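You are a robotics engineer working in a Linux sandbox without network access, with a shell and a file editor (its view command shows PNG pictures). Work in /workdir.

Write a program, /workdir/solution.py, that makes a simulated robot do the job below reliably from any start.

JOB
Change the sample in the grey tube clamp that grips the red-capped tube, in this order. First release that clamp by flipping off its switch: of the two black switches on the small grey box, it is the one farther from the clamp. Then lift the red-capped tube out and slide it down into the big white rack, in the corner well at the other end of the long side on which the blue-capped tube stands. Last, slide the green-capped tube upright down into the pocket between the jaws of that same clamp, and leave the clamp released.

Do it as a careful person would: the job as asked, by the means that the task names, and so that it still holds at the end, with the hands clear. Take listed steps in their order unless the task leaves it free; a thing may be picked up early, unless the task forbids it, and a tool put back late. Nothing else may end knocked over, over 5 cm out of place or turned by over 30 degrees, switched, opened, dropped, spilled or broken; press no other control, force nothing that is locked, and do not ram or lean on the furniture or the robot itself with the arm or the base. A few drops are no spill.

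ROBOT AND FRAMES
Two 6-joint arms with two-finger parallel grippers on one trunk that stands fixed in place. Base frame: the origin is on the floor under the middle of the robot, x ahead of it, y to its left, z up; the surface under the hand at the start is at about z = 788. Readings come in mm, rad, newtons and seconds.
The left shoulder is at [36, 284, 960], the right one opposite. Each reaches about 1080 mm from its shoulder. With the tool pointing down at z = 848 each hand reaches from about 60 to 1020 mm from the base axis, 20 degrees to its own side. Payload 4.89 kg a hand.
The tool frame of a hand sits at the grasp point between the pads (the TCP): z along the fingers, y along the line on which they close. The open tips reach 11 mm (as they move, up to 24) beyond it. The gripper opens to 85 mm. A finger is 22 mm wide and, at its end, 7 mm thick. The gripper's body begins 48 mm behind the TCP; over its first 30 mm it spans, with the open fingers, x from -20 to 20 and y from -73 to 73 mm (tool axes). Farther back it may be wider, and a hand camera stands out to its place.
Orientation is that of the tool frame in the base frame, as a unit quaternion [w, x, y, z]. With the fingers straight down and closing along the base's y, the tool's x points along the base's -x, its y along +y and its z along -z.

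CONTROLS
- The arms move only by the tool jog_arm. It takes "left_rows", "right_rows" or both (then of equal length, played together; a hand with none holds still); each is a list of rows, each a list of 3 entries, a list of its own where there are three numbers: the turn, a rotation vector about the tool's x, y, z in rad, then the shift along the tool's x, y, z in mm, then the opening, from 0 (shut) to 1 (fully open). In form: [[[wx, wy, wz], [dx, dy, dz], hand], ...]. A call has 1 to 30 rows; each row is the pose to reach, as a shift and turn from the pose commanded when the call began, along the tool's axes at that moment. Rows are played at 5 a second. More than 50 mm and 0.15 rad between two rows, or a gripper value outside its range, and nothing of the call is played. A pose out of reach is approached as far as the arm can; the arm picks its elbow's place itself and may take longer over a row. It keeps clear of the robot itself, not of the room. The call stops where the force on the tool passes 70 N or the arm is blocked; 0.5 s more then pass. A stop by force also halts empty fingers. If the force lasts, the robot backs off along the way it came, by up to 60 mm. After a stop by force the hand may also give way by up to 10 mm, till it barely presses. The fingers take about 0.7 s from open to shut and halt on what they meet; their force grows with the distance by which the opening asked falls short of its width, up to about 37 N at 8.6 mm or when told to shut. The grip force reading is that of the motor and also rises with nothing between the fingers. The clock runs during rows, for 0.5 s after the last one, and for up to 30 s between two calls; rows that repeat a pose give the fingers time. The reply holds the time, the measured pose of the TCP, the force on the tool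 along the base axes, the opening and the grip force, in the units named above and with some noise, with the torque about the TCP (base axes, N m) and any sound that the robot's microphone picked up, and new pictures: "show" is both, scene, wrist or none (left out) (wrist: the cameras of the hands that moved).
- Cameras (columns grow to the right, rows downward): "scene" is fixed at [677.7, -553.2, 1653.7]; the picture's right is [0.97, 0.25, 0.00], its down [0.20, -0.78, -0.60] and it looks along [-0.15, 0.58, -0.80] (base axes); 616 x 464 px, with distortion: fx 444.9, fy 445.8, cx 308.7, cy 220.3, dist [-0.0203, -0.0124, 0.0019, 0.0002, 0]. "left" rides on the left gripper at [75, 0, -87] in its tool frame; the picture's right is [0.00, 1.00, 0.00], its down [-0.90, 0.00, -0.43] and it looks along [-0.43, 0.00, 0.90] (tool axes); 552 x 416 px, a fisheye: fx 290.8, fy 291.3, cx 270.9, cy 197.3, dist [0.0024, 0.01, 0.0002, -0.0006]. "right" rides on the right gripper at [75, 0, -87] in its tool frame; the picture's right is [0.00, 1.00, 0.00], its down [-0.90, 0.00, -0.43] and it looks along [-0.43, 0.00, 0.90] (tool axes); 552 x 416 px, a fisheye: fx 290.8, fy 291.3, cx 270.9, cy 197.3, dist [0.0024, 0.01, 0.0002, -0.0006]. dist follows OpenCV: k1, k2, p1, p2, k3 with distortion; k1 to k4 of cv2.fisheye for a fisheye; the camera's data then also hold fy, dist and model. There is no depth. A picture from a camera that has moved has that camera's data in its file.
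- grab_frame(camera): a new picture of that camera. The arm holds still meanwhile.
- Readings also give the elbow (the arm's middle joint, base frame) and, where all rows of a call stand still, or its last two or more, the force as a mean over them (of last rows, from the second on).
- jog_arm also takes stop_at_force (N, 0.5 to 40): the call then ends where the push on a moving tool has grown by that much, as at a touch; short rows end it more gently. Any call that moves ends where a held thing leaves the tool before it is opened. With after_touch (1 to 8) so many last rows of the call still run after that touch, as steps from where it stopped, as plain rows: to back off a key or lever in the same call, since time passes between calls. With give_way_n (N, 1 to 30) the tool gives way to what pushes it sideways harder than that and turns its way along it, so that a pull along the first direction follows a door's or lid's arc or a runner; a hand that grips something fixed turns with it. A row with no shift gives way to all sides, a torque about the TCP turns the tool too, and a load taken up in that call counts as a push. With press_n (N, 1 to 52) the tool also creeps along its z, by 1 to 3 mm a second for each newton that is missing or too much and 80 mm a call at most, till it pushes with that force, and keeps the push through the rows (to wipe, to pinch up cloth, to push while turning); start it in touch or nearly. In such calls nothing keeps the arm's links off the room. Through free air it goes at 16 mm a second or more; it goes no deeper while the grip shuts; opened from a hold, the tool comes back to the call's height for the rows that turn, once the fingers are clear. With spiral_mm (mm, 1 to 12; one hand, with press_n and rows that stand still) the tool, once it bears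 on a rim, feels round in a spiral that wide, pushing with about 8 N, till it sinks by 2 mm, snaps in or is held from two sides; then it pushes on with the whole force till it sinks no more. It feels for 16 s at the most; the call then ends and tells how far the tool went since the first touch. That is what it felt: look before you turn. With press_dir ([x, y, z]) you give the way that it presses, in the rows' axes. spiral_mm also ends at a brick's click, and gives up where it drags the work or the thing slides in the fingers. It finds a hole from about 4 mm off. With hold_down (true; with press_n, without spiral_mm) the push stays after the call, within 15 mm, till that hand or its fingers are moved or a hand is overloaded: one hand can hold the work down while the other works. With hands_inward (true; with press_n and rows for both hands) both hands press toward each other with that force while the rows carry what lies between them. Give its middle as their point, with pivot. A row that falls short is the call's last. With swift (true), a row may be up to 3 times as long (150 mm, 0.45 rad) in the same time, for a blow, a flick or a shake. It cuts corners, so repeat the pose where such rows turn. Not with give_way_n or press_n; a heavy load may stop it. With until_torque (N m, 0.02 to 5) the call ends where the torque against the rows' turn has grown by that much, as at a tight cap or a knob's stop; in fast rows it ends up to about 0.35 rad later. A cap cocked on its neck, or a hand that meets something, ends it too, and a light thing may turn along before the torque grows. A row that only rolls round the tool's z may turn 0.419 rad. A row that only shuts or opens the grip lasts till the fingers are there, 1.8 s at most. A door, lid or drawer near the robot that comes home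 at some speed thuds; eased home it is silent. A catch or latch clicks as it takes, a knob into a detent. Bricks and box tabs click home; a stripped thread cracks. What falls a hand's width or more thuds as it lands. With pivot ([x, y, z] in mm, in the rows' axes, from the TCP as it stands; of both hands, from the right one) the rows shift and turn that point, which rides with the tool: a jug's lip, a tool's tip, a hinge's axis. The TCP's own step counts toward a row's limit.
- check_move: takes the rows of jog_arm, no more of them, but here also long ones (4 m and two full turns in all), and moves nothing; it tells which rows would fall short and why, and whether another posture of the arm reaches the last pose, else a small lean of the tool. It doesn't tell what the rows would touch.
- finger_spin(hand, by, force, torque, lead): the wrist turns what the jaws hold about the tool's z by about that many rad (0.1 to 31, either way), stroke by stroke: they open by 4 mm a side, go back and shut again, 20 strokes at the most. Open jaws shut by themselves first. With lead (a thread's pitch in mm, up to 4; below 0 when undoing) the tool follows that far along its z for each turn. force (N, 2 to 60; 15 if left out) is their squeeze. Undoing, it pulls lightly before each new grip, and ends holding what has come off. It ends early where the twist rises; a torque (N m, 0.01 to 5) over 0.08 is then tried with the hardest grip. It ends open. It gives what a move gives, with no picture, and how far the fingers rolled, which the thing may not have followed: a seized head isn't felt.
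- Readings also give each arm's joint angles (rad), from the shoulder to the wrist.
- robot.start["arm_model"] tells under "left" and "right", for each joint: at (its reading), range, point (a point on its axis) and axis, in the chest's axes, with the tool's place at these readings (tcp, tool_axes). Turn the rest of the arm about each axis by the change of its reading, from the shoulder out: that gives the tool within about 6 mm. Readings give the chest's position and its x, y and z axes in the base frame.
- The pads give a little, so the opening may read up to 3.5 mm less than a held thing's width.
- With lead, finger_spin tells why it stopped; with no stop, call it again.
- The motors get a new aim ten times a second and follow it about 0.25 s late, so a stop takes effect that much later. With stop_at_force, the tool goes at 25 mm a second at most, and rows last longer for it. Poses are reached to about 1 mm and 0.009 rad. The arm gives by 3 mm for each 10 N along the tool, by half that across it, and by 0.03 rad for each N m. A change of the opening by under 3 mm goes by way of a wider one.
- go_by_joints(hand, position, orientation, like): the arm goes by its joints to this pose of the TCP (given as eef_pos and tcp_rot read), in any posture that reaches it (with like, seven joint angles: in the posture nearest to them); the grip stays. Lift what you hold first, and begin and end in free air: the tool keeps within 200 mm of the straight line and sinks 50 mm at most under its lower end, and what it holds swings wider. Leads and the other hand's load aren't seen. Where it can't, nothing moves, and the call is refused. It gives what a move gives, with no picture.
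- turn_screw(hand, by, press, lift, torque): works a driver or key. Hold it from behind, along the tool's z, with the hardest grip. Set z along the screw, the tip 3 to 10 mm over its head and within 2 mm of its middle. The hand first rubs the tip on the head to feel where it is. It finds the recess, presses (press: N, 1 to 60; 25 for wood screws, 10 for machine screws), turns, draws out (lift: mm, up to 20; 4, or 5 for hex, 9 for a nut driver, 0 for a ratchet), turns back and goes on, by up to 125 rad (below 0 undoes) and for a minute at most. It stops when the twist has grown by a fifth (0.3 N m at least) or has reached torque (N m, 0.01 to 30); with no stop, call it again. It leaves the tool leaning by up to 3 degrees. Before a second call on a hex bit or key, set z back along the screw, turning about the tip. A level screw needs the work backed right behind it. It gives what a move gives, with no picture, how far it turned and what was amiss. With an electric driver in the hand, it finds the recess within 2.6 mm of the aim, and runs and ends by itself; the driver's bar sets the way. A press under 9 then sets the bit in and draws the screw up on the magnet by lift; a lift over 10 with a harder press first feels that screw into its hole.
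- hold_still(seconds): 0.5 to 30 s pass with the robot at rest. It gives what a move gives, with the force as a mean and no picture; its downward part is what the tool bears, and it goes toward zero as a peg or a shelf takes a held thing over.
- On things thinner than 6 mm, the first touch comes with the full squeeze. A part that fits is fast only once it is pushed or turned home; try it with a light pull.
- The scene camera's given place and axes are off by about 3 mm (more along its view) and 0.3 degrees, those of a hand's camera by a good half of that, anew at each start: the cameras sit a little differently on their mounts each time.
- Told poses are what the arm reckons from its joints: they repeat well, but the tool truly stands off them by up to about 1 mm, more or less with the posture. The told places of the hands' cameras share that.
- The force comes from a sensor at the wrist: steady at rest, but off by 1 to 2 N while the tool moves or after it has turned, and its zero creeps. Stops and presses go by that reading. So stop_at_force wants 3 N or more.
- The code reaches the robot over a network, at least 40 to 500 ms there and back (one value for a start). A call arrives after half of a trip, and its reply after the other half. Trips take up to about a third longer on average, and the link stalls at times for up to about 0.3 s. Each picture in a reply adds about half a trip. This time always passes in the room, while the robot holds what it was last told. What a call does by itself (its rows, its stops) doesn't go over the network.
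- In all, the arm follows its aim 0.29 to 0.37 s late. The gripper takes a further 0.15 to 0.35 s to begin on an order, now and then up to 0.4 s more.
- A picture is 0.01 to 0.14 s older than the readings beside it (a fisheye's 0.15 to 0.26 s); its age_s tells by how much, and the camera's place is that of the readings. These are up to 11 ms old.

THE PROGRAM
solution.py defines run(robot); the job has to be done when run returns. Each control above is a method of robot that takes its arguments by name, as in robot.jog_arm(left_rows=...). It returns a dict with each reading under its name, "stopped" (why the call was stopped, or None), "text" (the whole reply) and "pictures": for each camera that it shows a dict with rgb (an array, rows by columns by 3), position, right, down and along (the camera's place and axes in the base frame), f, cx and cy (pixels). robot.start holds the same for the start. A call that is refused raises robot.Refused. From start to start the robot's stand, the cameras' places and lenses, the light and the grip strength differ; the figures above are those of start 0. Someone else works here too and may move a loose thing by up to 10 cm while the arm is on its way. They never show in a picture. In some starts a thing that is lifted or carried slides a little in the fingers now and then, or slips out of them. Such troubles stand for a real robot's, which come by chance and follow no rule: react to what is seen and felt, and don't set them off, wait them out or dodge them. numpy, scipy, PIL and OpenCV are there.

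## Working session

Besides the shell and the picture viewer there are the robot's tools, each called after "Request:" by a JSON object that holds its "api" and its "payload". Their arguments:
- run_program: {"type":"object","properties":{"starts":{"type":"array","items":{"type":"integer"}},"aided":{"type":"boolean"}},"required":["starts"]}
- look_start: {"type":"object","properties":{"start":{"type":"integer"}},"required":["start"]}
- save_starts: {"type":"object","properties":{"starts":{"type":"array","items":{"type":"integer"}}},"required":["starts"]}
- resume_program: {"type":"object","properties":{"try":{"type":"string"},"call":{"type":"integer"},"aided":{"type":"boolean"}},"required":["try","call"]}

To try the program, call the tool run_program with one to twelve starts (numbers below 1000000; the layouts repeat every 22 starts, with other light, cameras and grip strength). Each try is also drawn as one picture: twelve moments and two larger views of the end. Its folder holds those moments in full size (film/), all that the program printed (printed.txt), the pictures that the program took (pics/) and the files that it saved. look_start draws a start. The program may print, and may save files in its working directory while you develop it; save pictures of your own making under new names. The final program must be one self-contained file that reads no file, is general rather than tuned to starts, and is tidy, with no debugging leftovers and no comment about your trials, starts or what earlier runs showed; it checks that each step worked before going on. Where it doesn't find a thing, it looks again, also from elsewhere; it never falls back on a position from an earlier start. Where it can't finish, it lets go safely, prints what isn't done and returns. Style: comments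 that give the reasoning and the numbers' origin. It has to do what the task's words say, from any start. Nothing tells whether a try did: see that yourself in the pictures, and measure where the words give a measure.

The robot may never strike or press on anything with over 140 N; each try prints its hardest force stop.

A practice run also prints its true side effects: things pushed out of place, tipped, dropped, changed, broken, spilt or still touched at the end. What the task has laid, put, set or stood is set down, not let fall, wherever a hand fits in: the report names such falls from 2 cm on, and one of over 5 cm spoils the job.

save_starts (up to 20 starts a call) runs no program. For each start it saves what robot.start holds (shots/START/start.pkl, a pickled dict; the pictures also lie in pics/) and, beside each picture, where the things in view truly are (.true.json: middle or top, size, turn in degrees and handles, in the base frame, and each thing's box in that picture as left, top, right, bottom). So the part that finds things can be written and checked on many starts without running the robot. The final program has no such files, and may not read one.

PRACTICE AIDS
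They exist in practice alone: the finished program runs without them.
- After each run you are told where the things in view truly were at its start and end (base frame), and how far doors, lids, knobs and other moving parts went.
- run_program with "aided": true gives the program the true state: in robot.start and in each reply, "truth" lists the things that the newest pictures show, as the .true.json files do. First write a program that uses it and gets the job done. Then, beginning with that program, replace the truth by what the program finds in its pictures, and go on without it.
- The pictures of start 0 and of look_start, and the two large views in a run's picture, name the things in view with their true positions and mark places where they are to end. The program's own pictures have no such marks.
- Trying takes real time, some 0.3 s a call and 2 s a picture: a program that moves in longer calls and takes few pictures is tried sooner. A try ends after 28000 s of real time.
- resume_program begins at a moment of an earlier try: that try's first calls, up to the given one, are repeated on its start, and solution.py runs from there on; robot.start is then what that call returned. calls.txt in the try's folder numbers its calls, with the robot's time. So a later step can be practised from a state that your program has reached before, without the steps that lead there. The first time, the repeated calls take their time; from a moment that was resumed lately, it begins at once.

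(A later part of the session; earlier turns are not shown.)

View /workdir/dev/a.png

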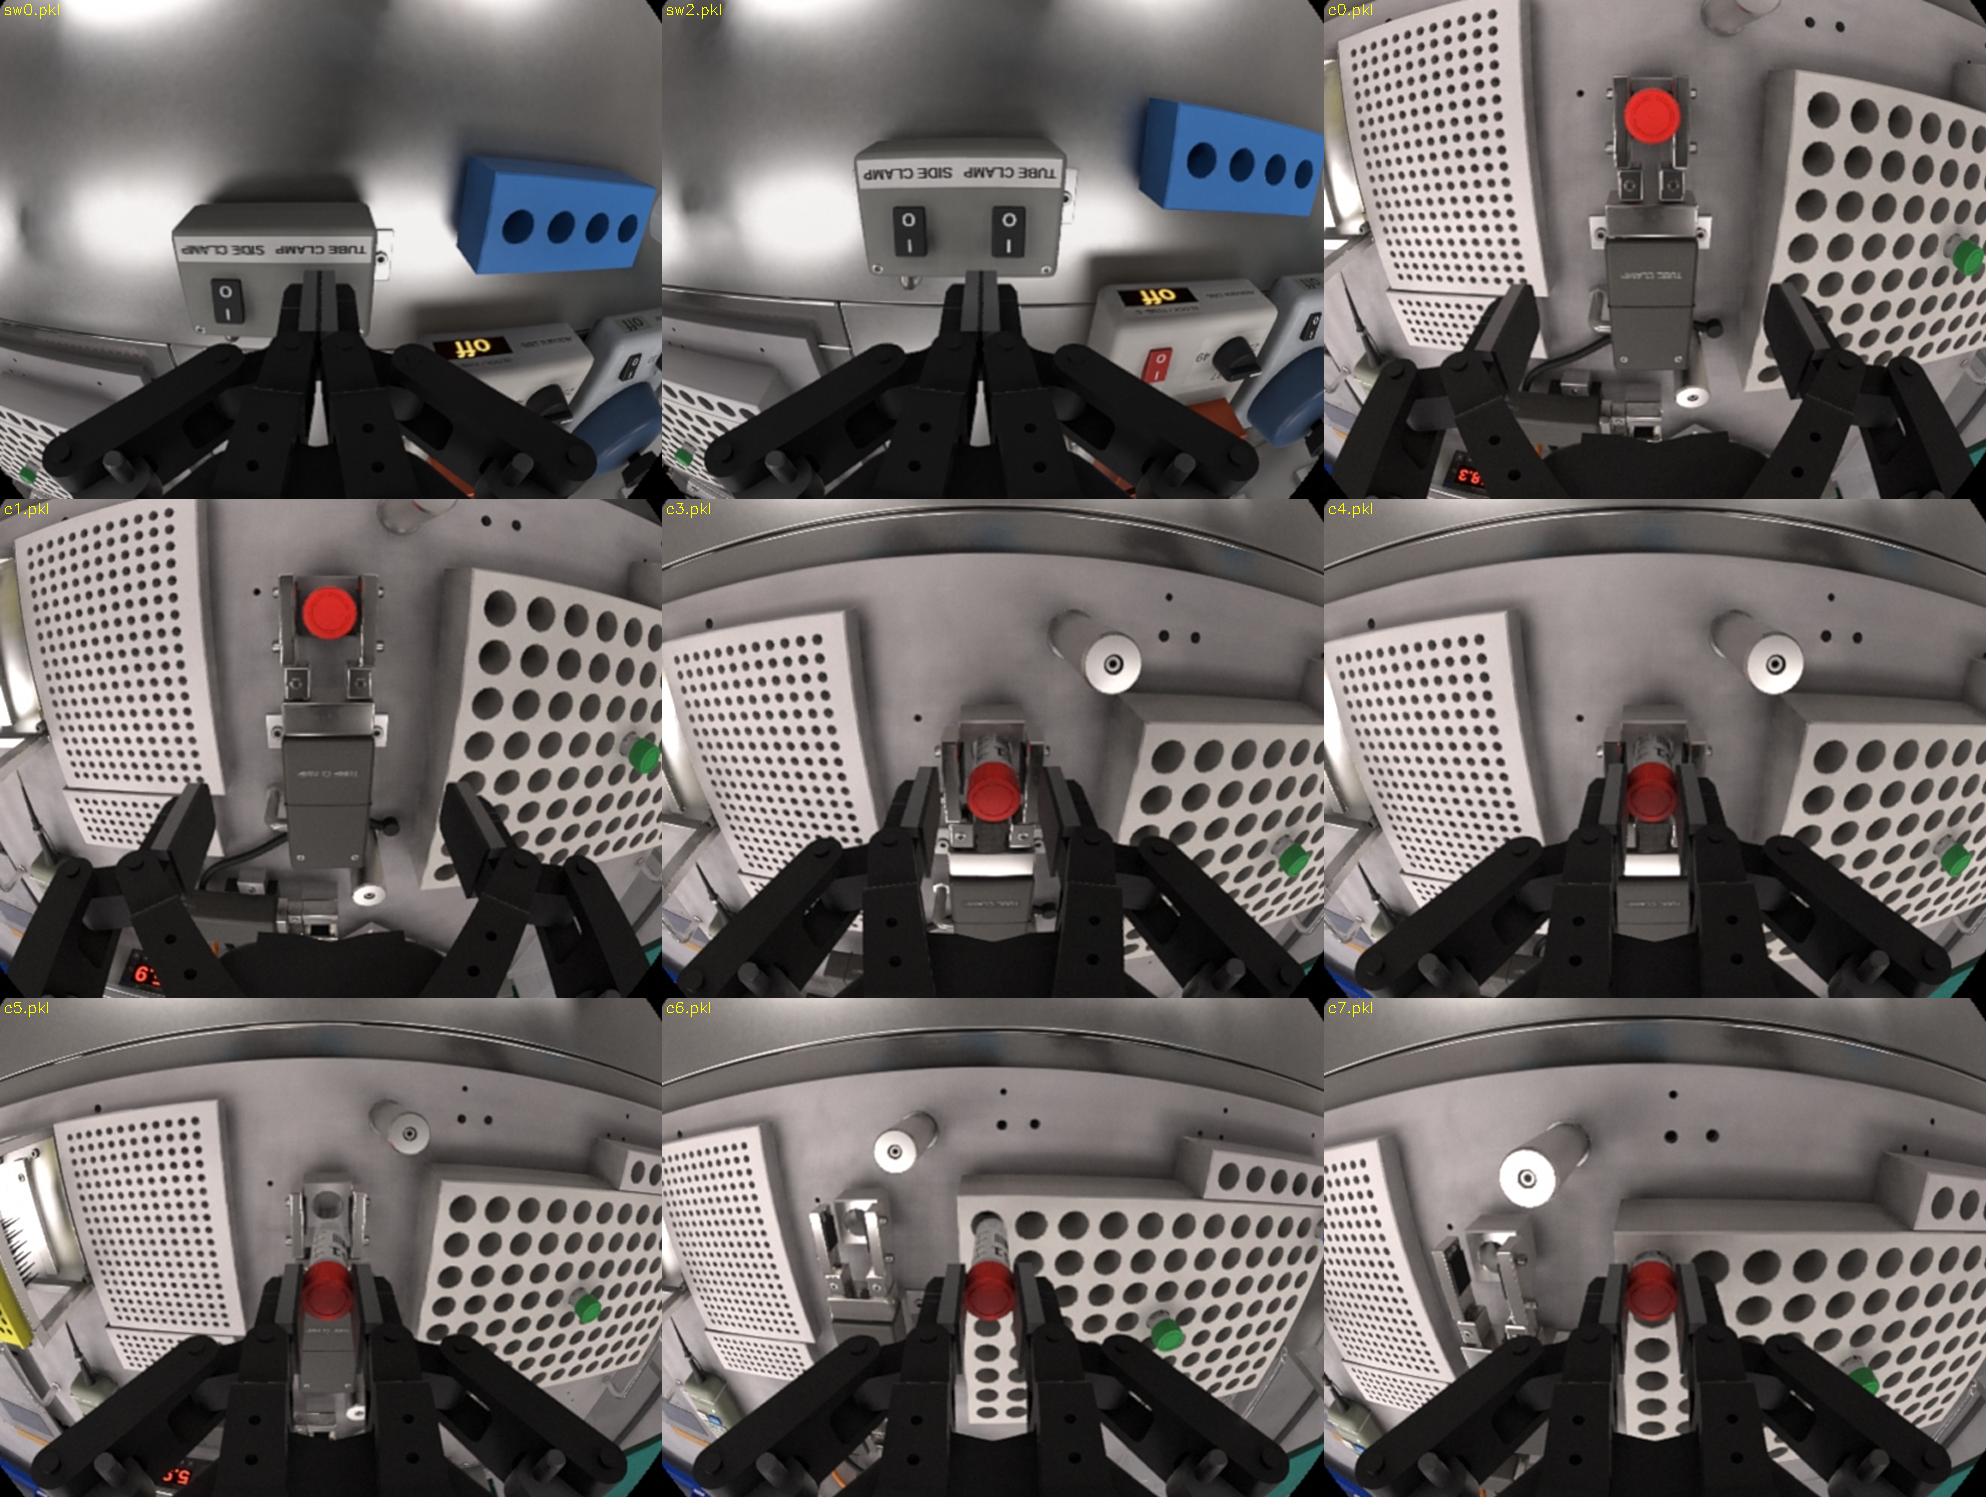

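View /workdir/dev/b.png

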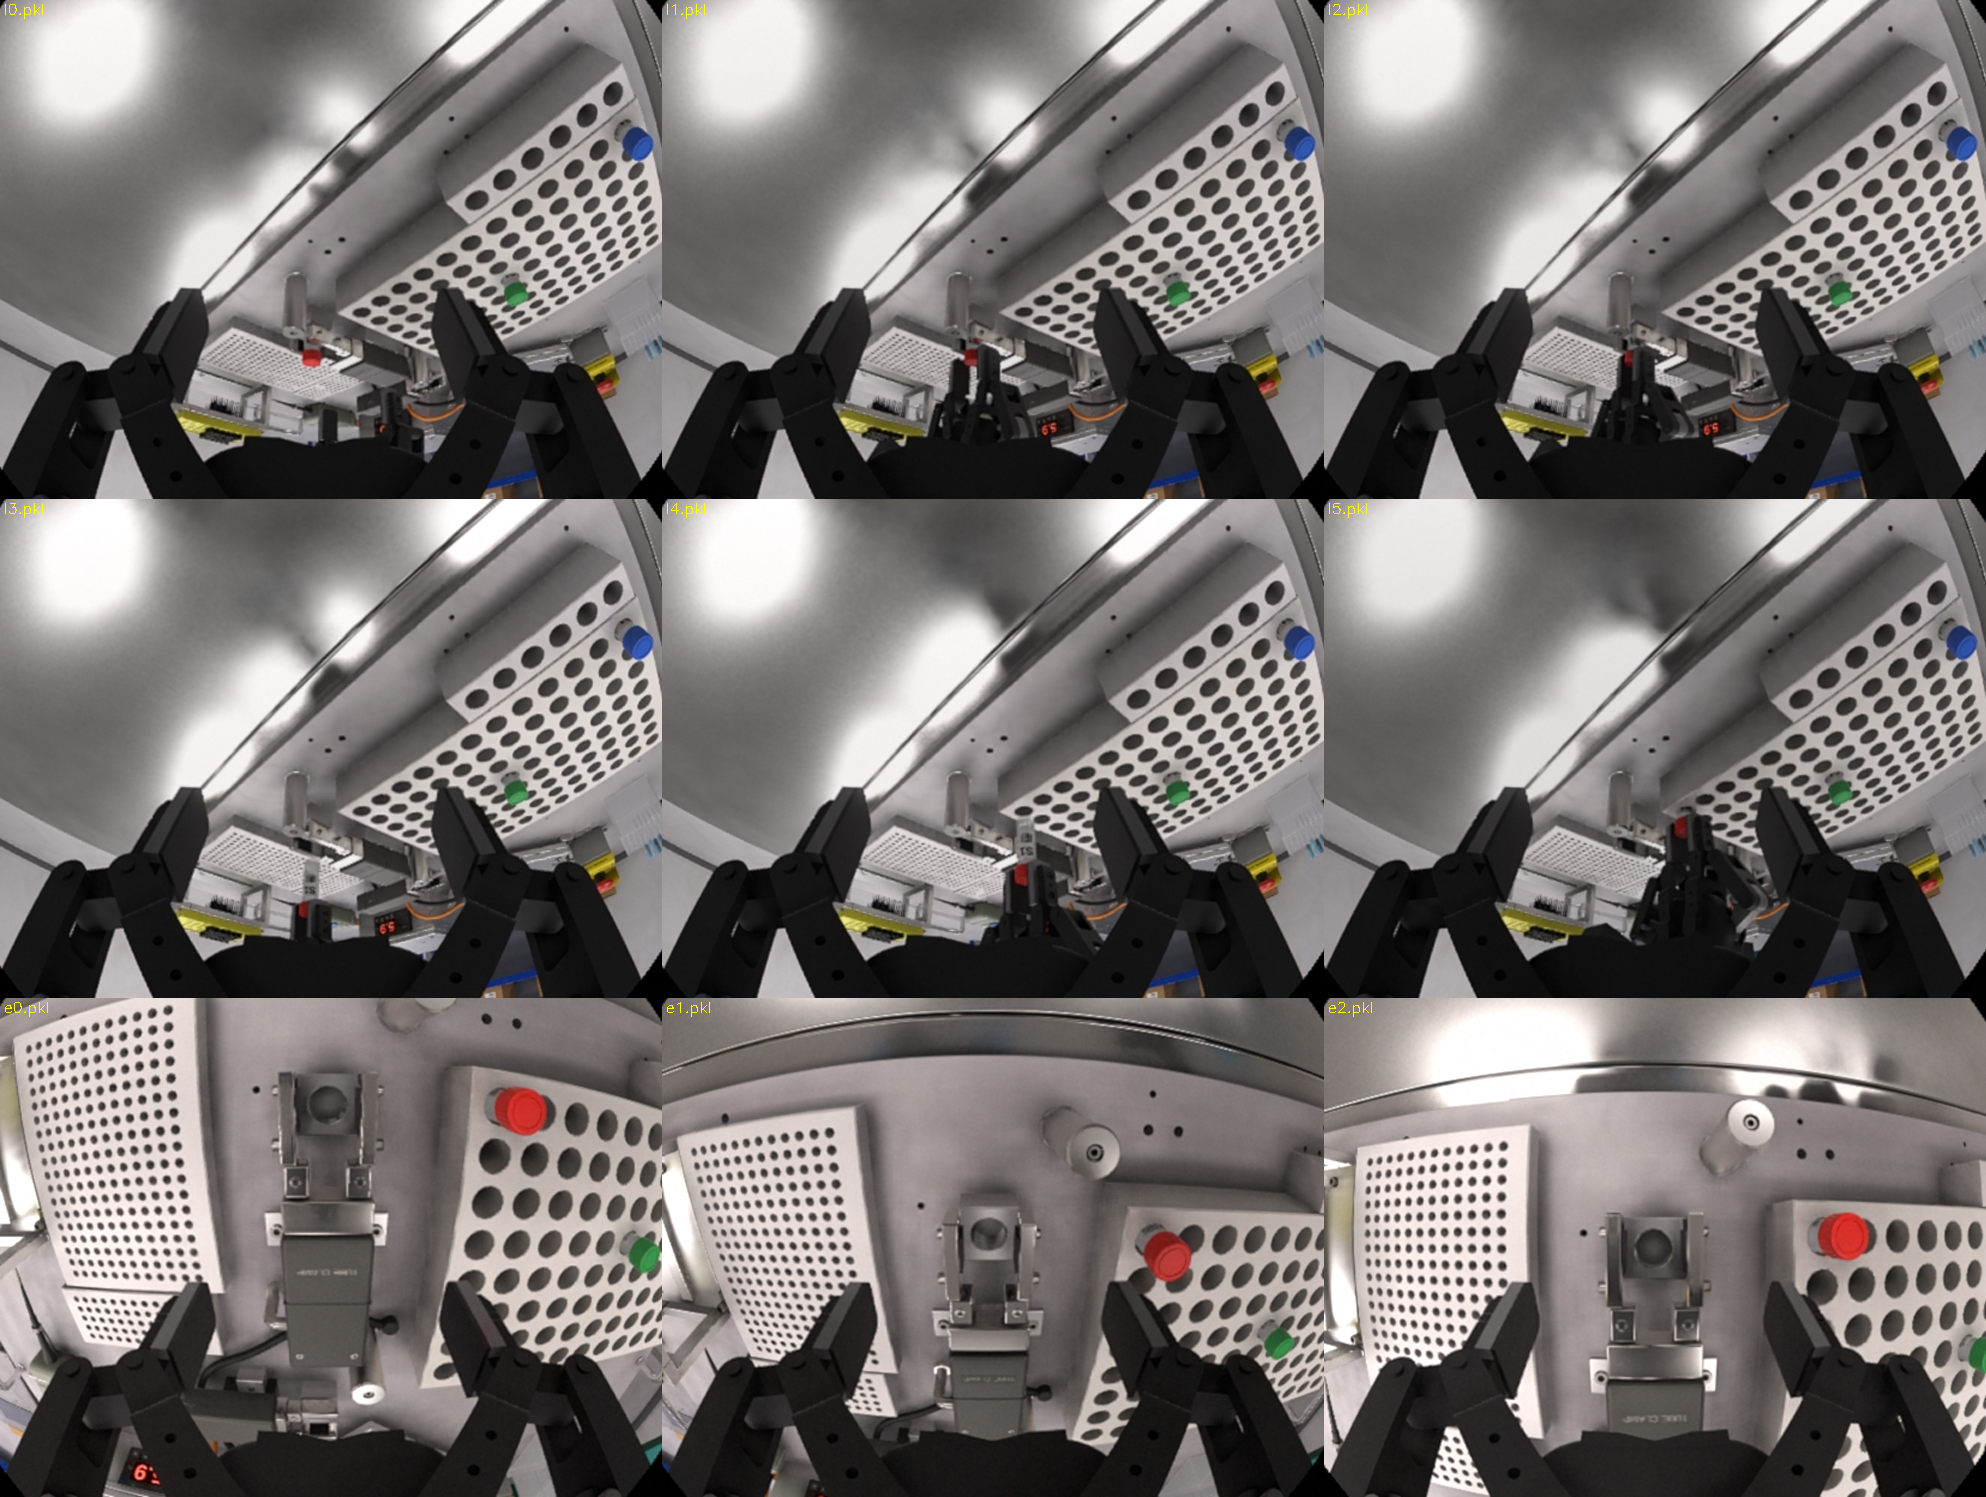

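```bash
cd /workdir; cat > dev/base2.py <<'E'
import numpy as np, pickle
from scipy.spatial.transform import Rotation as Rot
DOWN=np.diag([-1.,1.,-1.])
def quatR(q): return Rot.from_quat([q[1],q[2],q[3],q[0]]).as_matrix()
def ori(yaw=0,pitch=0,roll=0):
    return Rot.from_euler('z',yaw,degrees=True).as_matrix()@DOWN@Rot.from_euler('YX',[pitch,roll],degrees=True).as_matrix()
def things(rep):
    t=rep.get('truth',[])
    return t if isinstance(t,list) else t.get('things',[])
def tr(rep,names=('tube cap','sample tube','big tube rack')):
    print('      T:',[(t['name'][:8],t['centre'],t.get('tilt'),t.get('yaw')) for t in things(rep) if t['name'] in names])
class Arm:
    def __init__(s,robot,side):
        s.r=robot; s.side=side; s.take(robot.start); s.open=min(1,s.width/85); s.cp=s.p.copy(); s.cR=s.R.copy()
    def take(s,rep):
        s.rep=rep
        s.p=np.array(rep[s.side+'_eef_pos'],float); s.R=quatR(rep[s.side+'_tcp_rot']); s.width=rep[s.side+'_width']; s.F=np.array(rep[s.side+'_ft_force'])
    def go(s,p=None,R=None,op=None,step=40,hold=1,**kw):
        p=s.cp if p is None else np.array(p,float); R=s.cR if R is None else R
        if op is not None: s.open=op
        d=s.cR.T@(p-s.cp); w=Rot.from_matrix(s.cR.T@R).as_rotvec()
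        n=int(max(1,np.ceil(np.linalg.norm(d)/step),np.ceil(np.linalg.norm(w)/0.13)))
        rows=[[list(w*k/n),list(d*k/n),s.open] for k in range(1,n+1)]
        rows+= [rows[-1]]*hold
        rep=s.r.jog_arm(**{s.side+'_rows':rows},**kw); s.take(rep)
        if rep['stopped'] and np.linalg.norm(d)>0:
            u=(p-s.cp)/np.linalg.norm(d); s.cp=s.cp+u*((s.p-s.cp)@u)
        elif 'press_n' in kw: s.cp=s.p.copy()
        else: s.cp=p; s.cR=R
        extra=[l for l in rep['text'].split('\n') if not l.startswith(('left_','right_','chest','time','left joints','right joints'))]
        print(s.side,'t',rep['time'],'aim',np.round(p,1),'err',np.round(s.p-p,1),np.round(Rot.from_matrix(R.T@s.R).as_rotvec(),3),'F',s.F,'w',s.width,rep[s.side+'_gripper_force'],extra)
        return rep
    def shot(s,name):
        rep=s.r.grab_frame(camera=s.side)
        pic=rep['pictures'][s.side]
        pickle.dump(dict(pic=pic,p=s.p,R=s.R,width=s.width,truth=things(rep),joints=s.rep[s.side+'_joint angles']),open(name+'.pkl','wb'))
        return rep
E
cat dev/base2.py > solution.py; cat >> solution.py <<'E'
def find(rep,name,near=None):
    c=[np.array(t.get('centre',t.get('top'))) for t in things(rep) if t['name']==name]
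    if near is not None: c.sort(key=lambda p:np.linalg.norm(p[:2]-near[:2]))
    return c[0]
def carry(A,src,dst,tag):
    A.go([src[0],src[1],900],ori(),op=0.45,hold=2); rep=A.shot(tag+'0'); tr(rep)
    src=find(rep,'tube cap',src)
    A.go([src[0],src[1],900],hold=3)
    A.go([src[0],src[1],871],step=10,stop_at_force=8)
    A.go(op=0); tr(A.shot(tag+'1'))
    tr(A.go([src[0],src[1],925],step=8))
    tr(A.go([dst[0],dst[1],925],step=20)); rep=A.shot(tag+'2'); tr(rep)
    if A.width<10: return
    dst=find(rep,'rack well A12' if tag=='r' else 'tube clamp pocket')
    tr(A.go([dst[0],dst[1],920],step=20,hold=3))
    tr(A.go([dst[0],dst[1],866],step=3,stop_at_force=5))
    if A.p[2]>880:
        tr(A.go(press_n=8,spiral_mm=4))
    tr(A.shot(tag+'3'))
    A.go(op=0.45)
    tr(A.go([dst[0],dst[1],930]))
def run(robot):
    L=Arm(robot,'left'); A=Arm(robot,'right'); st=robot.start
    sw=find(st,'tube clamp switch'); pk=find(st,'tube clamp pocket'); well=find(st,'rack well A12')
    A.go([pk[0]+65,pk[1]+150,1000],ori()); A.go(hold=3); A.go(hold=3); tr(A.shot('o0'))
    L.go([sw[0]+35,sw[1]-20,880],ori(),op=0); L.shot('sw0')
    L.go([sw[0]-16.5,sw[1],862],ori(),op=0)
    L.go([sw[0]-16.5,sw[1],846],step=1.5,stop_at_force=6)
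    L.go([sw[0]-16.5,sw[1],880])
    L.go([sw[0]+35,sw[1]-20,880]); L.shot('sw1')
    L.go([sw[0],sw[1]+50,1050])
    carry(A,pk,well,'r')
    A.go([pk[0]+62,pk[1],900]); A.shot('e0')
    carry(A,pk+[65,197,0],pk,'g')
    A.go([pk[0]+65,pk[1]+150,1000],ori()); tr(A.shot('o1'))
E
```

```text
(no output)
```

Request:
{"api": "run_program", "payload": {"starts": [0,1,2,3], "aided": true}}

```text
start 0: the program ran to its end; ended at 67 s after 44 calls; force stops 0; side effects: none; picture: runs/006_start0/film.png
truly, at the start (base frame, mm): tube clamp switch middle [561.0, 211.0, 824.0], turned to 24.0 degrees (shut 0.0, open 24.0); sample tube middle [737.0, -311.0, 837.0], turned -108.0 degrees; rack well A12 top [732.0, -233.0, 805.0], turned -90.0 degrees; sample tube middle [803.0, -115.0, 833.0], turned -90.0 degrees; tube clamp pocket top [738.0, -312.0, 804.0], turned -90.0 degrees; side clamp switch middle [559.0, 169.0, 824.0], turned to -0.0 degrees (shut 0.0, open 24.0); warmer switch middle [632.0, 295.0, 837.0], turned to -0.0 degrees (shut 0.0, open 24.0); warmer dial middle [633.0, 349.0, 845.0], turned to -0.0 degrees (shut 0.0, open 180.0); blue tube rack middle [525.0, 340.0, 804.0], turned -90.0 degrees; block warmer middle [687.0, 324.0, 830.0], turned -90.0 degrees; tube cap middle [732.0, 26.0, 857.0], turned -90.0 degrees; mixer switch middle [628.0, 435.0, 831.0], turned to -0.0 degrees (shut 0.0, open 24.0); mixer cup middle [703.0, 465.0, 884.0], slid to -0.0 (shut 0.0, open 4.0); small beaker middle [525.0, 460.0, 816.0], turned -90.0 degrees; mixer speed dial middle [629.0, 487.0, 839.0], turned to 90.0 degrees (shut 0.0, open 180.0); tube cap middle [737.0, -311.0, 861.0], turned -108.0 degrees
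truly, at the end (base frame, mm): tube clamp switch middle [559.0, 211.0, 824.0], turned to -0.0 degrees (shut 0.0, open 24.0); rack well A12 top [733.0, -233.0, 805.0], turned -90.0 degrees; sample tube middle [738.0, -312.0, 832.0], turned -90.0 degrees; tube clamp pocket top [738.0, -312.0, 804.0], turned -90.0 degrees; tube cap middle [733.0, -232.0, 857.0], turned -108.0 degrees; big tube rack middle [815.0, -101.0, 820.0], turned -90.0 degrees; tube cap middle [738.0, -312.0, 856.0], turned -90.0 degrees; clamp jaw middle [749.0, -296.0, 837.0], slid to 0.0 (shut 0.0, open 7.0); warmer switch middle [632.0, 295.0, 837.0], turned to -0.0 degrees (shut 0.0, open 24.0); warmer dial middle [633.0, 349.0, 845.0], turned to -0.0 degrees (shut 0.0, open 180.0); clamp jaw middle [749.0, -327.0, 837.0], slid to -0.0 (shut 0.0, open 7.0); side clamp switch middle [559.0, 169.0, 824.0], turned to -0.0 degrees (shut 0.0, open 24.0); tube cap middle [733.0, 26.0, 857.0], turned -90.0 degrees; narrow tube rack middle [700.0, -31.0, 820.0], turned -90.0 degrees; blue tube rack middle [525.0, 340.0, 804.0], turned -90.0 degrees; sample tube middle [733.0, 26.0, 833.0], turned -90.0 degrees
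truly, parts that move: tube clamp switch turns from 0 (shut) to 24 (open) degrees: 24 at the start, -0 to 24 on the way, -0 at the end; side clamp switch turns from 0 (shut) to 24 (open) degrees: -0 at the start, -0 to -0 on the way, -0 at the end; warmer switch turns from 0 (shut) to 24 (open) degrees: -0 at the start, -0 to -0 on the way, -0 at the end; warmer dial turns from 0 (shut) to 180 (open) degrees: -0 at the start, -0 to -0 on the way, -0 at the end; mixer switch turns from 0 (shut) to 24 (open) degrees: -0 at the start, -0 to -0 on the way, -0 at the end; mixer cup slides from 0 (shut) to 4 (open) mm: -0 at the start, -0 to -0 on the way, -0 at the end; mixer speed dial turns from 0 (shut) to 180 (open) degrees: 90 at the start, 90 to 90 on the way, 90 at the end; clamp jaw slides from 0 (shut) to 7 (open) mm: 4.6 at the start, 0 to 4.6 on the way, -0 at the end
733.0, -232.0, 857.0], 0, -108.0), ('tube cap', [733.0, 26.0, 857.0], 0, -90.0), ('sample t', [733.0, 26.0, 833.0], 0, -90.0)]
right t 55.2 aim [ 738. -312.  925.] err [ 0.1 -1.  -0.4] [-0.002  0.002  0.   ] F [-0.5  0.1  0.5] w 19.2 37.3 []
      T: [('sample t', [733.0, -232.0, 833.0], 0, -108.0), ('sample t', [738.0, -313.0, 887.0], 1, -90.0), ('tube cap', [738.0, -313.0, 910.0], 1, -90.0), ('tube cap', [733.0, -232.0, 857.0], 0, -108.0)]
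      T: [('sample t', [733.0, -232.0, 833.0], 0, -108.0), ('sample t', [738.0, -313.0, 887.0], 1, -90.0), ('tube cap', [738.0, -313.0, 910.0], 1, -90.0), ('tube cap', [733.0, -232.0, 857.0], 0, -108.0)]
right t 57.1 aim [ 738. -312.  920.] err [ 0.2 -0.6  0.1] [-0.002  0.002  0.   ] F [-0.1  0.2  0.7] w 19.2 36.6 []
      T: [('sample t', [733.0, -232.0, 833.0], 0, -108.0), ('sample t', [738.0, -313.0, 882.0], 1, -90.0), ('tube cap', [738.0, -313.0, 906.0], 1, -90.0), ('tube cap', [733.0, -232.0, 857.0], 0, -108.0)]
right t 61.5 aim [ 738. -312.  866.] err [ 0.5 -0.8  4.1] [-0.002  0.002  0.   ] F [-0.2 -0.4  0.6] w 19.2 36.4 ["stopped in row 19 (right hand): the force on the tool changed by as much as was asked; the commanded pose now lies on the row's line, as far along as the tool got"]
      T: [('sample t', [733.0, -232.0, 833.0], 0, -108.0), ('sample t', [739.0, -313.0, 832.0], 0, -90.0), ('tube cap', [739.0, -313.0, 856.0], 0, -90.0), ('tube cap', [733.0, -232.0, 857.0], 0, -108.0)]
      T: [('sample t', [733.0, -232.0, 833.0], 0, -108.0), ('sample t', [739.0, -313.0, 832.0], 0, -90.0), ('tube cap', [739.0, -313.0, 856.0], 0, -90.0), ('tube cap', [733.0, -232.0, 857.0], 0, -108.0)]
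right t 63.5 aim [ 738.  -312.   870.1] err [ 0.5 -0.8  0. ] [-0.002  0.002  0.   ] F [-0.2 -0.4 -0.2] w 38.1 0.1 []
right t 64.9 aim [ 738. -312.  930.] err [ 0.8 -0.8 -0.1] [-0.002  0.002  0.   ] F [-0.5  0.  -0.5] w 38.1 0.0 []
      T: [('sample t', [733.0, -232.0, 833.0], 0, -108.0), ('sample t', [738.0, -312.0, 832.0], 0, -90.0), ('tube cap', [738.0, -312.0, 856.0], 0, -90.0), ('tube cap', [733.0, -232.0, 857.0], 0, -108.0)]
right t 67.0 aim [ 803. -162. 1000.] err [ 0.5 -0.4  0.1] [-0.002  0.002  0.   ] F [-0.4  0.3 -0.6] w 38.1 0.1 []
      T: [('sample t', [738.0, -312.0, 832.0], 0, -90.0), ('tube cap', [733.0, -232.0, 857.0], 0, -108.0), ('big tube', [815.0, -101.0, 820.0], 0, -90.0), ('tube cap', [738.0, -312.0, 856.0], 0, -90.0), ('tube cap', [733.0, 26.0, 857.0], 0, -90.0), ('sample t', [733.0, 26.0, 833.0], 0, -90.0)]

start 1: the program ran to its end; ended at 69 s after 44 calls; force stops 0; side effects: none; picture: runs/006_start1/film.png
truly, at the start (base frame, mm): tube clamp switch middle [511.0, 261.0, 824.0], turned to 24.0 degrees (shut 0.0, open 24.0); sample tube middle [687.0, -262.0, 837.0], turned -108.0 degrees; rack well A12 top [682.0, -183.0, 805.0], turned -90.0 degrees; sample tube middle [753.0, -65.0, 833.0], turned -90.0 degrees; tube clamp pocket top [688.0, -262.0, 804.0], turned -90.0 degrees; side clamp switch middle [509.0, 219.0, 824.0], turned to -0.0 degrees (shut 0.0, open 24.0); warmer switch middle [582.0, 345.0, 837.0], turned to -0.0 degrees (shut 0.0, open 24.0); tube cap middle [687.0, -262.0, 861.0], turned -108.0 degrees; warmer dial middle [583.0, 399.0, 845.0], turned to -0.0 degrees (shut 0.0, open 180.0); clamp jaw middle [699.0, -250.0, 837.0], slid to 4.4 (shut 0.0, open 7.0); block warmer middle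 [637.0, 373.0, 830.0], turned -90.0 degrees; clamp jaw middle [699.0, -273.0, 837.0], slid to 4.5 (shut 0.0, open 7.0); tube cap middle [683.0, 76.0, 857.0], turned -90.0 degrees; blue tube rack middle [475.0, 390.0, 804.0], turned -90.0 degrees; mixer cup middle [653.0, 515.0, 884.0], slid to -0.0 (shut 0.0, open 4.0); block warmer plug middle [833.0, 350.0, 893.0], turned -90.0 degrees
truly, at the end (base frame, mm): tube clamp switch middle [509.0, 261.0, 824.0], turned to -0.0 degrees (shut 0.0, open 24.0); sample tube middle [682.0, -182.0, 833.0], turned -108.0 degrees; rack well A12 top [682.0, -183.0, 805.0], turned -90.0 degrees; sample tube middle [688.0, -262.0, 832.0], turned -90.0 degrees; tube clamp pocket top [688.0, -262.0, 804.0], turned -90.0 degrees; tube cap middle [682.0, -182.0, 857.0], turned -108.0 degrees; big tube rack middle [765.0, -52.0, 820.0], turned -90.0 degrees; tube cap middle [688.0, -262.0, 856.0], turned -90.0 degrees; clamp jaw middle [699.0, -246.0, 837.0], slid to -0.0 (shut 0.0, open 7.0); warmer switch middle [582.0, 345.0, 837.0], turned to -0.0 degrees (shut 0.0, open 24.0); warmer dial middle [583.0, 399.0, 845.0], turned to -0.0 degrees (shut 0.0, open 180.0); clamp jaw middle [699.0, -277.0, 837.0], slid to -0.0 (shut 0.0, open 7.0); tube cap middle [683.0, 76.0, 857.0], turned -90.0 degrees; side clamp switch middle [509.0, 219.0, 824.0], turned to -0.0 degrees (shut 0.0, open 24.0); narrow tube rack middle [650.0, 19.0, 820.0], turned -90.0 degrees; blue tube rack middle [475.0, 390.0, 804.0], turned -90.0 degrees
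truly, parts that move: tube clamp switch turns from 0 (shut) to 24 (open) degrees: 24 at the start, -0 to 24 on the way, -0 at the end; side clamp switch turns from 0 (shut) to 24 (open) degrees: -0 at the start, -0 to -0 on the way, -0 at the end; warmer switch turns from 0 (shut) to 24 (open) degrees: -0 at the start, -0 to -0 on the way, -0 at the end; warmer dial turns from 0 (shut) to 180 (open) degrees: -0 at the start, -0 to -0 on the way, -0 at the end; clamp jaw slides from 0 (shut) to 7 (open) mm: 4.4 at the start, -0 to 4.7 on the way, -0 at the end; mixer cup slides from 0 (shut) to 4 (open) mm: -0 at the start, -0 to -0 on the way, -0 at the end; side clamp jaw slides from 0 (shut) to 7 (open) mm: -0 at the start, -0 to -0 on the way, -0 at the end; mixer switch turns from 0 (shut) to 24 (open) degrees: -0 at the start, -0 to -0 on the way, -0 at the end
0.0], 0, -90.0), ('tube cap', [682.0, -182.0, 857.0], 0, -108.0), ('tube cap', [683.0, 76.0, 857.0], 0, -90.0), ('sample t', [683.0, 76.0, 833.0], 0, -90.0)]
right t 56.8 aim [ 688. -262.  925.] err [-0.4  0.3  0.2] [0.    0.002 0.   ] F [ 0.2 -0.4 -1.3] w 19.1 41.6 []
      T: [('sample t', [682.0, -182.0, 833.0], 0, -108.0), ('sample t', [688.0, -262.0, 888.0], 1, -90.0), ('tube cap', [688.0, -261.0, 911.0], 1, -90.0), ('tube cap', [682.0, -182.0, 857.0], 0, -108.0)]
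      T: [('sample t', [682.0, -182.0, 833.0], 0, -108.0), ('sample t', [688.0, -262.0, 888.0], 1, -90.0), ('tube cap', [688.0, -261.0, 911.0], 1, -90.0), ('tube cap', [682.0, -182.0, 857.0], 0, -108.0)]
right t 58.7 aim [ 688. -262.  920.] err [-0.4  0.7  0.1] [0.    0.002 0.   ] F [ 0.1 -0.3  0.5] w 19.1 41.8 []
      T: [('sample t', [682.0, -182.0, 833.0], 0, -108.0), ('sample t', [688.0, -262.0, 883.0], 1, -90.0), ('tube cap', [688.0, -261.0, 906.0], 1, -90.0), ('tube cap', [682.0, -182.0, 857.0], 0, -108.0)]
right t 63.3 aim [ 688. -262.  866.] err [0.  0.9 3.6] [0.    0.002 0.   ] F [1.1 0.1 0.4] w 19.1 42.0 ["stopped in row 19 (right hand): the force on the tool changed by as much as was asked; the commanded pose now lies on the row's line, as far along as the tool got"]
      T: [('sample t', [682.0, -182.0, 833.0], 0, -108.0), ('sample t', [688.0, -261.0, 832.0], 1, -90.0), ('tube cap', [688.0, -261.0, 856.0], 1, -90.0), ('tube cap', [682.0, -182.0, 857.0], 0, -108.0)]
      T: [('sample t', [682.0, -182.0, 833.0], 0, -108.0), ('sample t', [688.0, -261.0, 832.0], 1, -90.0), ('tube cap', [688.0, -261.0, 856.0], 1, -90.0), ('tube cap', [682.0, -182.0, 857.0], 0, -108.0)]
right t 65.4 aim [ 688.  -262.   869.6] err [0. 1. 0.] [0.    0.002 0.   ] F [0.4 0.4 0. ] w 38.1 0.0 []
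right t 66.8 aim [ 688. -262.  930.] err [-0.4  0.9 -0.4] [0.    0.002 0.   ] F [ 0.3  0.1 -0.2] w 38.1 0.1 []
      T: [('sample t', [682.0, -182.0, 833.0], 0, -108.0), ('sample t', [688.0, -262.0, 832.0], 0, -90.0), ('tube cap', [688.0, -262.0, 856.0], 0, -90.0), ('tube cap', [682.0, -182.0, 857.0], 0, -108.0)]
right t 68.8 aim [ 753. -112. 1000.] err [-0.2  1.1 -0.9] [0.    0.002 0.   ] F [ 0.1 -0.3 -1. ] w 38.1 0.1 []
      T: [('sample t', [682.0, -182.0, 833.0], 0, -108.0), ('sample t', [688.0, -262.0, 832.0], 0, -90.0), ('tube cap', [682.0, -182.0, 857.0], 0, -108.0), ('big tube', [765.0, -52.0, 820.0], 0, -90.0), ('tube cap', [688.0, -262.0, 856.0], 0, -90.0), ('tube cap', [683.0, 76.0, 857.0], 0, -90.0)]

start 2: the program ran to its end; ended at 76 s after 44 calls; force stops 0; side effects: none; picture: runs/006_start2/film.png
truly, at the start (base frame, mm): tube clamp switch middle [511.0, 211.0, 824.0], turned to 24.0 degrees (shut 0.0, open 24.0); sample tube middle [687.0, -311.0, 837.0], turned -108.0 degrees; rack well A12 top [682.0, -233.0, 805.0], turned -90.0 degrees; sample tube middle [753.0, -115.0, 833.0], turned -90.0 degrees; tube clamp pocket top [688.0, -312.0, 804.0], turned -90.0 degrees; tube cap middle [687.0, -311.0, 861.0], turned -108.0 degrees; side clamp switch middle [509.0, 169.0, 824.0], turned to -0.0 degrees (shut 0.0, open 24.0); fresh tip middle [680.0, -529.0, 878.0], turned -90.0 degrees; warmer switch middle [582.0, 295.0, 837.0], turned to -0.0 degrees (shut 0.0, open 24.0); clamp jaw middle [699.0, -323.0, 837.0], slid to 4.5 (shut 0.0, open 7.0); fresh tip middle [689.0, -529.0, 878.0], turned -90.0 degrees; fresh tip middle [680.0, -538.0, 878.0], turned -90.0 degrees; clamp jaw middle [699.0, -300.0, 837.0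], slid to 4.5 (shut 0.0, open 7.0); fresh tip middle [689.0, -538.0, 878.0], turned -90.0 degrees; fresh tip middle [698.0, -529.0, 878.0], turned -90.0 degrees; fresh tip middle [680.0, -547.0, 878.0], turned -90.0 degrees
truly, at the end (base frame, mm): tube clamp switch middle [509.0, 211.0, 824.0], turned to -0.0 degrees (shut 0.0, open 24.0); sample tube middle [683.0, -233.0, 833.0], turned -108.0 degrees; rack well A12 top [683.0, -233.0, 805.0], turned -90.0 degrees; sample tube middle [689.0, -313.0, 832.0], turned -90.0 degrees; tube clamp pocket top [688.0, -312.0, 804.0], turned -90.0 degrees; tube cap middle [683.0, -233.0, 857.0], turned -108.0 degrees; big tube rack middle [765.0, -101.0, 820.0], turned -90.0 degrees; tube cap middle [689.0, -313.0, 856.0], turned -90.0 degrees; clamp jaw middle [699.0, -296.0, 837.0], slid to -0.0 (shut 0.0, open 7.0); warmer switch middle [582.0, 295.0, 837.0], turned to -0.0 degrees (shut 0.0, open 24.0); warmer dial middle [583.0, 349.0, 845.0], turned to -0.0 degrees (shut 0.0, open 180.0); clamp jaw middle [699.0, -327.0, 837.0], slid to -0.0 (shut 0.0, open 7.0); side clamp switch middle [509.0, 169.0, 824.0], turned to -0.0 degrees (shut 0.0, open 24.0); narrow tube rack middle [650.0, -31.0, 820.0], turned -90.0 degrees; tube cap middle [683.0, 26.0, 857.0], turned -90.0 degrees; blue tube rack middle [475.0, 340.0, 804.0], turned -90.0 degrees
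truly, parts that move: tube clamp switch turns from 0 (shut) to 24 (open) degrees: 24 at the start, -0 to 24 on the way, -0 at the end; side clamp switch turns from 0 (shut) to 24 (open) degrees: -0 at the start, -0 to -0 on the way, -0 at the end; warmer switch turns from 0 (shut) to 24 (open) degrees: -0 at the start, -0 to -0 on the way, -0 at the end; clamp jaw slides from 0 (shut) to 7 (open) mm: 4.5 at the start, -0 to 4.5 on the way, -0 at the end; side clamp jaw slides from 0 (shut) to 7 (open) mm: -0 at the start, -0 to -0 on the way, -0 at the end; warmer dial turns from 0 (shut) to 180 (open) degrees: -0 at the start, -0 to -0 on the way, -0 at the end; mixer switch turns from 0 (shut) to 24 (open) degrees: -0 at the start, -0 to -0 on the way, -0 at the end
, [683.0, -233.0, 857.0], 0, -108.0), ('tube cap', [683.0, 26.0, 857.0], 0, -90.0), ('sample t', [683.0, 26.0, 833.0], 0, -90.0)]
right t 62.5 aim [ 688. -312.  925.] err [ 0.9 -0.6 -0.6] [-0.004  0.    -0.004] F [0.  0.5 0. ] w 19.3 43.9 []
      T: [('sample t', [683.0, -233.0, 833.0], 0, -108.0), ('sample t', [688.0, -312.0, 886.0], 0, -90.0), ('tube cap', [688.0, -312.0, 910.0], 0, -90.0), ('tube cap', [683.0, -233.0, 857.0], 0, -108.0)]
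      T: [('sample t', [683.0, -233.0, 833.0], 0, -108.0), ('sample t', [688.0, -313.0, 886.0], 0, -90.0), ('tube cap', [688.0, -313.0, 910.0], 0, -90.0), ('tube cap', [683.0, -233.0, 857.0], 0, -108.0)]
right t 64.8 aim [ 688. -312.  920.] err [ 0.8 -0.8 -0.5] [-0.004  0.    -0.004] F [0.5 0.  0. ] w 19.3 44.0 []
      T: [('sample t', [683.0, -233.0, 833.0], 0, -108.0), ('sample t', [688.0, -312.0, 881.0], 0, -90.0), ('tube cap', [688.0, -313.0, 905.0], 0, -90.0), ('tube cap', [683.0, -233.0, 857.0], 0, -108.0)]
right t 69.4 aim [ 688. -312.  866.] err [ 1.2 -0.8  4.2] [-0.004  0.    -0.004] F [-0.3 -0.4  1.2] w 19.3 43.1 ["stopped in row 19 (right hand): the force on the tool changed by as much as was asked; the commanded pose now lies on the row's line, as far along as the tool got"]
      T: [('sample t', [683.0, -233.0, 833.0], 0, -108.0), ('sample t', [689.0, -313.0, 832.0], 0, -90.0), ('tube cap', [689.0, -313.0, 856.0], 0, -90.0), ('tube cap', [683.0, -233.0, 857.0], 0, -108.0)]
      T: [('sample t', [683.0, -233.0, 833.0], 0, -108.0), ('sample t', [689.0, -313.0, 832.0], 0, -90.0), ('tube cap', [689.0, -313.0, 856.0], 0, -90.0), ('tube cap', [683.0, -233.0, 857.0], 0, -108.0)]
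right t 71.7 aim [ 688.  -312.   870.2] err [ 1.2 -0.8  0. ] [-0.004  0.    -0.004] F [-0.2 -0.2  0.3] w 38.0 0.0 []
right t 73.2 aim [ 688. -312.  930.] err [ 0.9 -0.7  0.4] [-0.004  0.    -0.004] F [-0.3  0.4 -0.5] w 38.0 0.0 []
      T: [('sample t', [683.0, -233.0, 833.0], 0, -108.0), ('sample t', [689.0, -313.0, 832.0], 0, -90.0), ('tube cap', [689.0, -313.0, 856.0], 0, -90.0), ('tube cap', [683.0, -233.0, 857.0], 0, -108.0)]
right t 75.4 aim [ 753. -162. 1000.] err [ 0.6 -0.5  0.7] [-0.004  0.    -0.004] F [-0.6 -0.3 -0.6] w 38.0 0.1 []
      T: [('sample t', [683.0, -233.0, 833.0], 0, -108.0), ('sample t', [689.0, -313.0, 832.0], 0, -90.0), ('tube cap', [683.0, -233.0, 857.0], 0, -108.0), ('big tube', [765.0, -101.0, 820.0], 0, -90.0), ('tube cap', [689.0, -313.0, 856.0], 0, -90.0), ('tube cap', [683.0, 26.0, 857.0], 0, -90.0)]

start 3: the program ran to its end; ended at 68 s after 44 calls; force stops 0; side effects: none; picture: runs/006_start3/film.png
truly, at the start (base frame, mm): tube clamp switch middle [561.0, 211.0, 824.0], turned to 24.0 degrees (shut 0.0, open 24.0); sample tube middle [737.0, -312.0, 837.0], turned -108.0 degrees; rack well A12 top [732.0, -233.0, 805.0], turned -90.0 degrees; tube clamp pocket top [738.0, -312.0, 804.0], turned -90.0 degrees; side clamp switch middle [559.0, 169.0, 824.0], turned to -0.0 degrees (shut 0.0, open 24.0); warmer switch middle [632.0, 295.0, 837.0], turned to -0.0 degrees (shut 0.0, open 24.0); warmer dial middle [633.0, 349.0, 845.0], turned to -0.0 degrees (shut 0.0, open 180.0); tube cap middle [732.0, 26.0, 857.0], turned -90.0 degrees; blue tube rack middle [525.0, 340.0, 804.0], turned -90.0 degrees; block warmer middle [687.0, 324.0, 830.0], turned -90.0 degrees; narrow tube rack middle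 [700.0, -31.0, 820.0], turned -90.0 degrees; tube cap middle [737.0, -312.0, 861.0], turned -108.0 degrees; mixer switch middle [628.0, 435.0, 831.0], turned to -0.0 degrees (shut 0.0, open 24.0); mixer cup middle [703.0, 465.0, 884.0], slid to -0.0 (shut 0.0, open 4.0); block warmer plug middle [883.0, 300.0, 893.0], turned -90.0 degrees; small beaker middle [525.0, 460.0, 816.0], turned -90.0 degrees
truly, at the end (base frame, mm): tube clamp switch middle [559.0, 211.0, 824.0], turned to -0.0 degrees (shut 0.0, open 24.0); sample tube middle [733.0, -234.0, 833.0], turned -108.0 degrees; rack well A12 top [733.0, -233.0, 805.0], turned -90.0 degrees; sample tube middle [739.0, -312.0, 832.0], turned -90.0 degrees; tube clamp pocket top [738.0, -312.0, 804.0], turned -90.0 degrees; tube cap middle [733.0, -234.0, 857.0], turned -108.0 degrees; big tube rack middle [815.0, -101.0, 820.0], turned -90.0 degrees; tube cap middle [739.0, -312.0, 856.0], turned -90.0 degrees; clamp jaw middle [749.0, -296.0, 837.0], slid to -0.0 (shut 0.0, open 7.0); warmer switch middle [632.0, 295.0, 837.0], turned to -0.0 degrees (shut 0.0, open 24.0); warmer dial middle [633.0, 349.0, 845.0], turned to -0.0 degrees (shut 0.0, open 180.0); clamp jaw middle [749.0, -327.0, 837.0], slid to -0.0 (shut 0.0, open 7.0); side clamp switch middle [559.0, 169.0, 824.0], turned to -0.0 degrees (shut 0.0, open 24.0); tube cap middle [733.0, 26.0, 857.0], turned -90.0 degrees; narrow tube rack middle [700.0, -31.0, 820.0], turned -90.0 degrees; blue tube rack middle [525.0, 340.0, 804.0], turned -90.0 degrees
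truly, parts that move: tube clamp switch turns from 0 (shut) to 24 (open) degrees: 24 at the start, -0 to 24 on the way, -0 at the end; side clamp switch turns from 0 (shut) to 24 (open) degrees: -0 at the start, -0 to -0 on the way, -0 at the end; warmer switch turns from 0 (shut) to 24 (open) degrees: -0 at the start, -0 to -0 on the way, -0 at the end; warmer dial turns from 0 (shut) to 180 (open) degrees: -0 at the start, -0 to -0 on the way, -0 at the end; mixer switch turns from 0 (shut) to 24 (open) degrees: -0 at the start, -0 to -0 on the way, -0 at the end; mixer cup slides from 0 (shut) to 4 (open) mm: -0 at the start, -0 to -0 on the way, -0 at the end; clamp jaw slides from 0 (shut) to 7 (open) mm: 4.4 at the start, -0 to 4.5 on the way, -0 at the end; side clamp jaw slides from 0 (shut) to 7 (open) mm: -0 at the start, -0 to -0 on the way, -0 at the end
e cap', [733.0, -234.0, 857.0], 0, -108.0), ('tube cap', [733.0, 26.0, 857.0], 0, -90.0), ('sample t', [733.0, 26.0, 833.0], 0, -90.0)]
right t 56.2 aim [ 738. -312.  925.] err [ 0.2  0.3 -0.7] [-0.002  0.002  0.002] F [ 0.8  0.7 -0.7] w 19.2 20.7 []
      T: [('sample t', [733.0, -234.0, 833.0], 0, -108.0), ('sample t', [738.0, -312.0, 886.0], 1, -90.0), ('tube cap', [738.0, -312.0, 910.0], 1, -90.0), ('tube cap', [733.0, -234.0, 857.0], 0, -108.0)]
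      T: [('sample t', [733.0, -234.0, 833.0], 0, -108.0), ('sample t', [738.0, -312.0, 886.0], 1, -90.0), ('tube cap', [738.0, -312.0, 910.0], 1, -90.0), ('tube cap', [733.0, -234.0, 857.0], 0, -108.0)]
right t 58.1 aim [ 738. -312.  920.] err [ 0.2  0.6 -0.3] [-0.002  0.002  0.002] F [0.3 0.4 0.3] w 19.2 21.0 []
      T: [('sample t', [733.0, -234.0, 833.0], 0, -108.0), ('sample t', [738.0, -312.0, 882.0], 1, -90.0), ('tube cap', [738.0, -311.0, 906.0], 1, -90.0), ('tube cap', [733.0, -234.0, 857.0], 0, -108.0)]
right t 62.6 aim [ 738. -312.  866.] err [0.7 0.9 3.8] [-0.002  0.002  0.002] F [0.  0.2 1.3] w 19.2 20.8 ["stopped in row 19 (right hand): the force on the tool changed by as much as was asked; the commanded pose now lies on the row's line, as far along as the tool got"]
      T: [('sample t', [733.0, -234.0, 833.0], 0, -108.0), ('sample t', [739.0, -312.0, 832.0], 1, -90.0), ('tube cap', [739.0, -311.0, 856.0], 1, -90.0), ('tube cap', [733.0, -234.0, 857.0], 0, -108.0)]
      T: [('sample t', [733.0, -234.0, 833.0], 0, -108.0), ('sample t', [739.0, -312.0, 832.0], 1, -90.0), ('tube cap', [739.0, -311.0, 856.0], 1, -90.0), ('tube cap', [733.0, -234.0, 857.0], 0, -108.0)]
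right t 64.5 aim [ 738.  -312.   869.8] err [0.7 0.9 0.1] [-0.002  0.002  0.002] F [-0.1  0.4 -0.1] w 38.3 0.1 []
right t 65.9 aim [ 738. -312.  930.] err [ 0.9  0.6 -0.4] [-0.002  0.002  0.002] F [-0.2 -0.1 -0.3] w 38.3 0.0 []
      T: [('sample t', [733.0, -234.0, 833.0], 0, -108.0), ('sample t', [739.0, -312.0, 832.0], 0, -90.0), ('tube cap', [739.0, -312.0, 856.0], 0, -90.0), ('tube cap', [733.0, -234.0, 857.0], 0, -108.0)]
right t 68.1 aim [ 803. -162. 1000.] err [ 1.1  0.7 -0.3] [-0.002  0.002  0.   ] F [-0.4  0.2 -0.3] w 38.3 0.0 []
      T: [('sample t', [733.0, -234.0, 833.0], 0, -108.0), ('sample t', [739.0, -312.0, 832.0], 0, -90.0), ('tube cap', [733.0, -234.0, 857.0], 0, -108.0), ('big tube', [815.0, -101.0, 820.0], 0, -90.0), ('tube cap', [739.0, -312.0, 856.0], 0, -90.0), ('tube cap', [733.0, 26.0, 857.0], 0, -90.0)]
```

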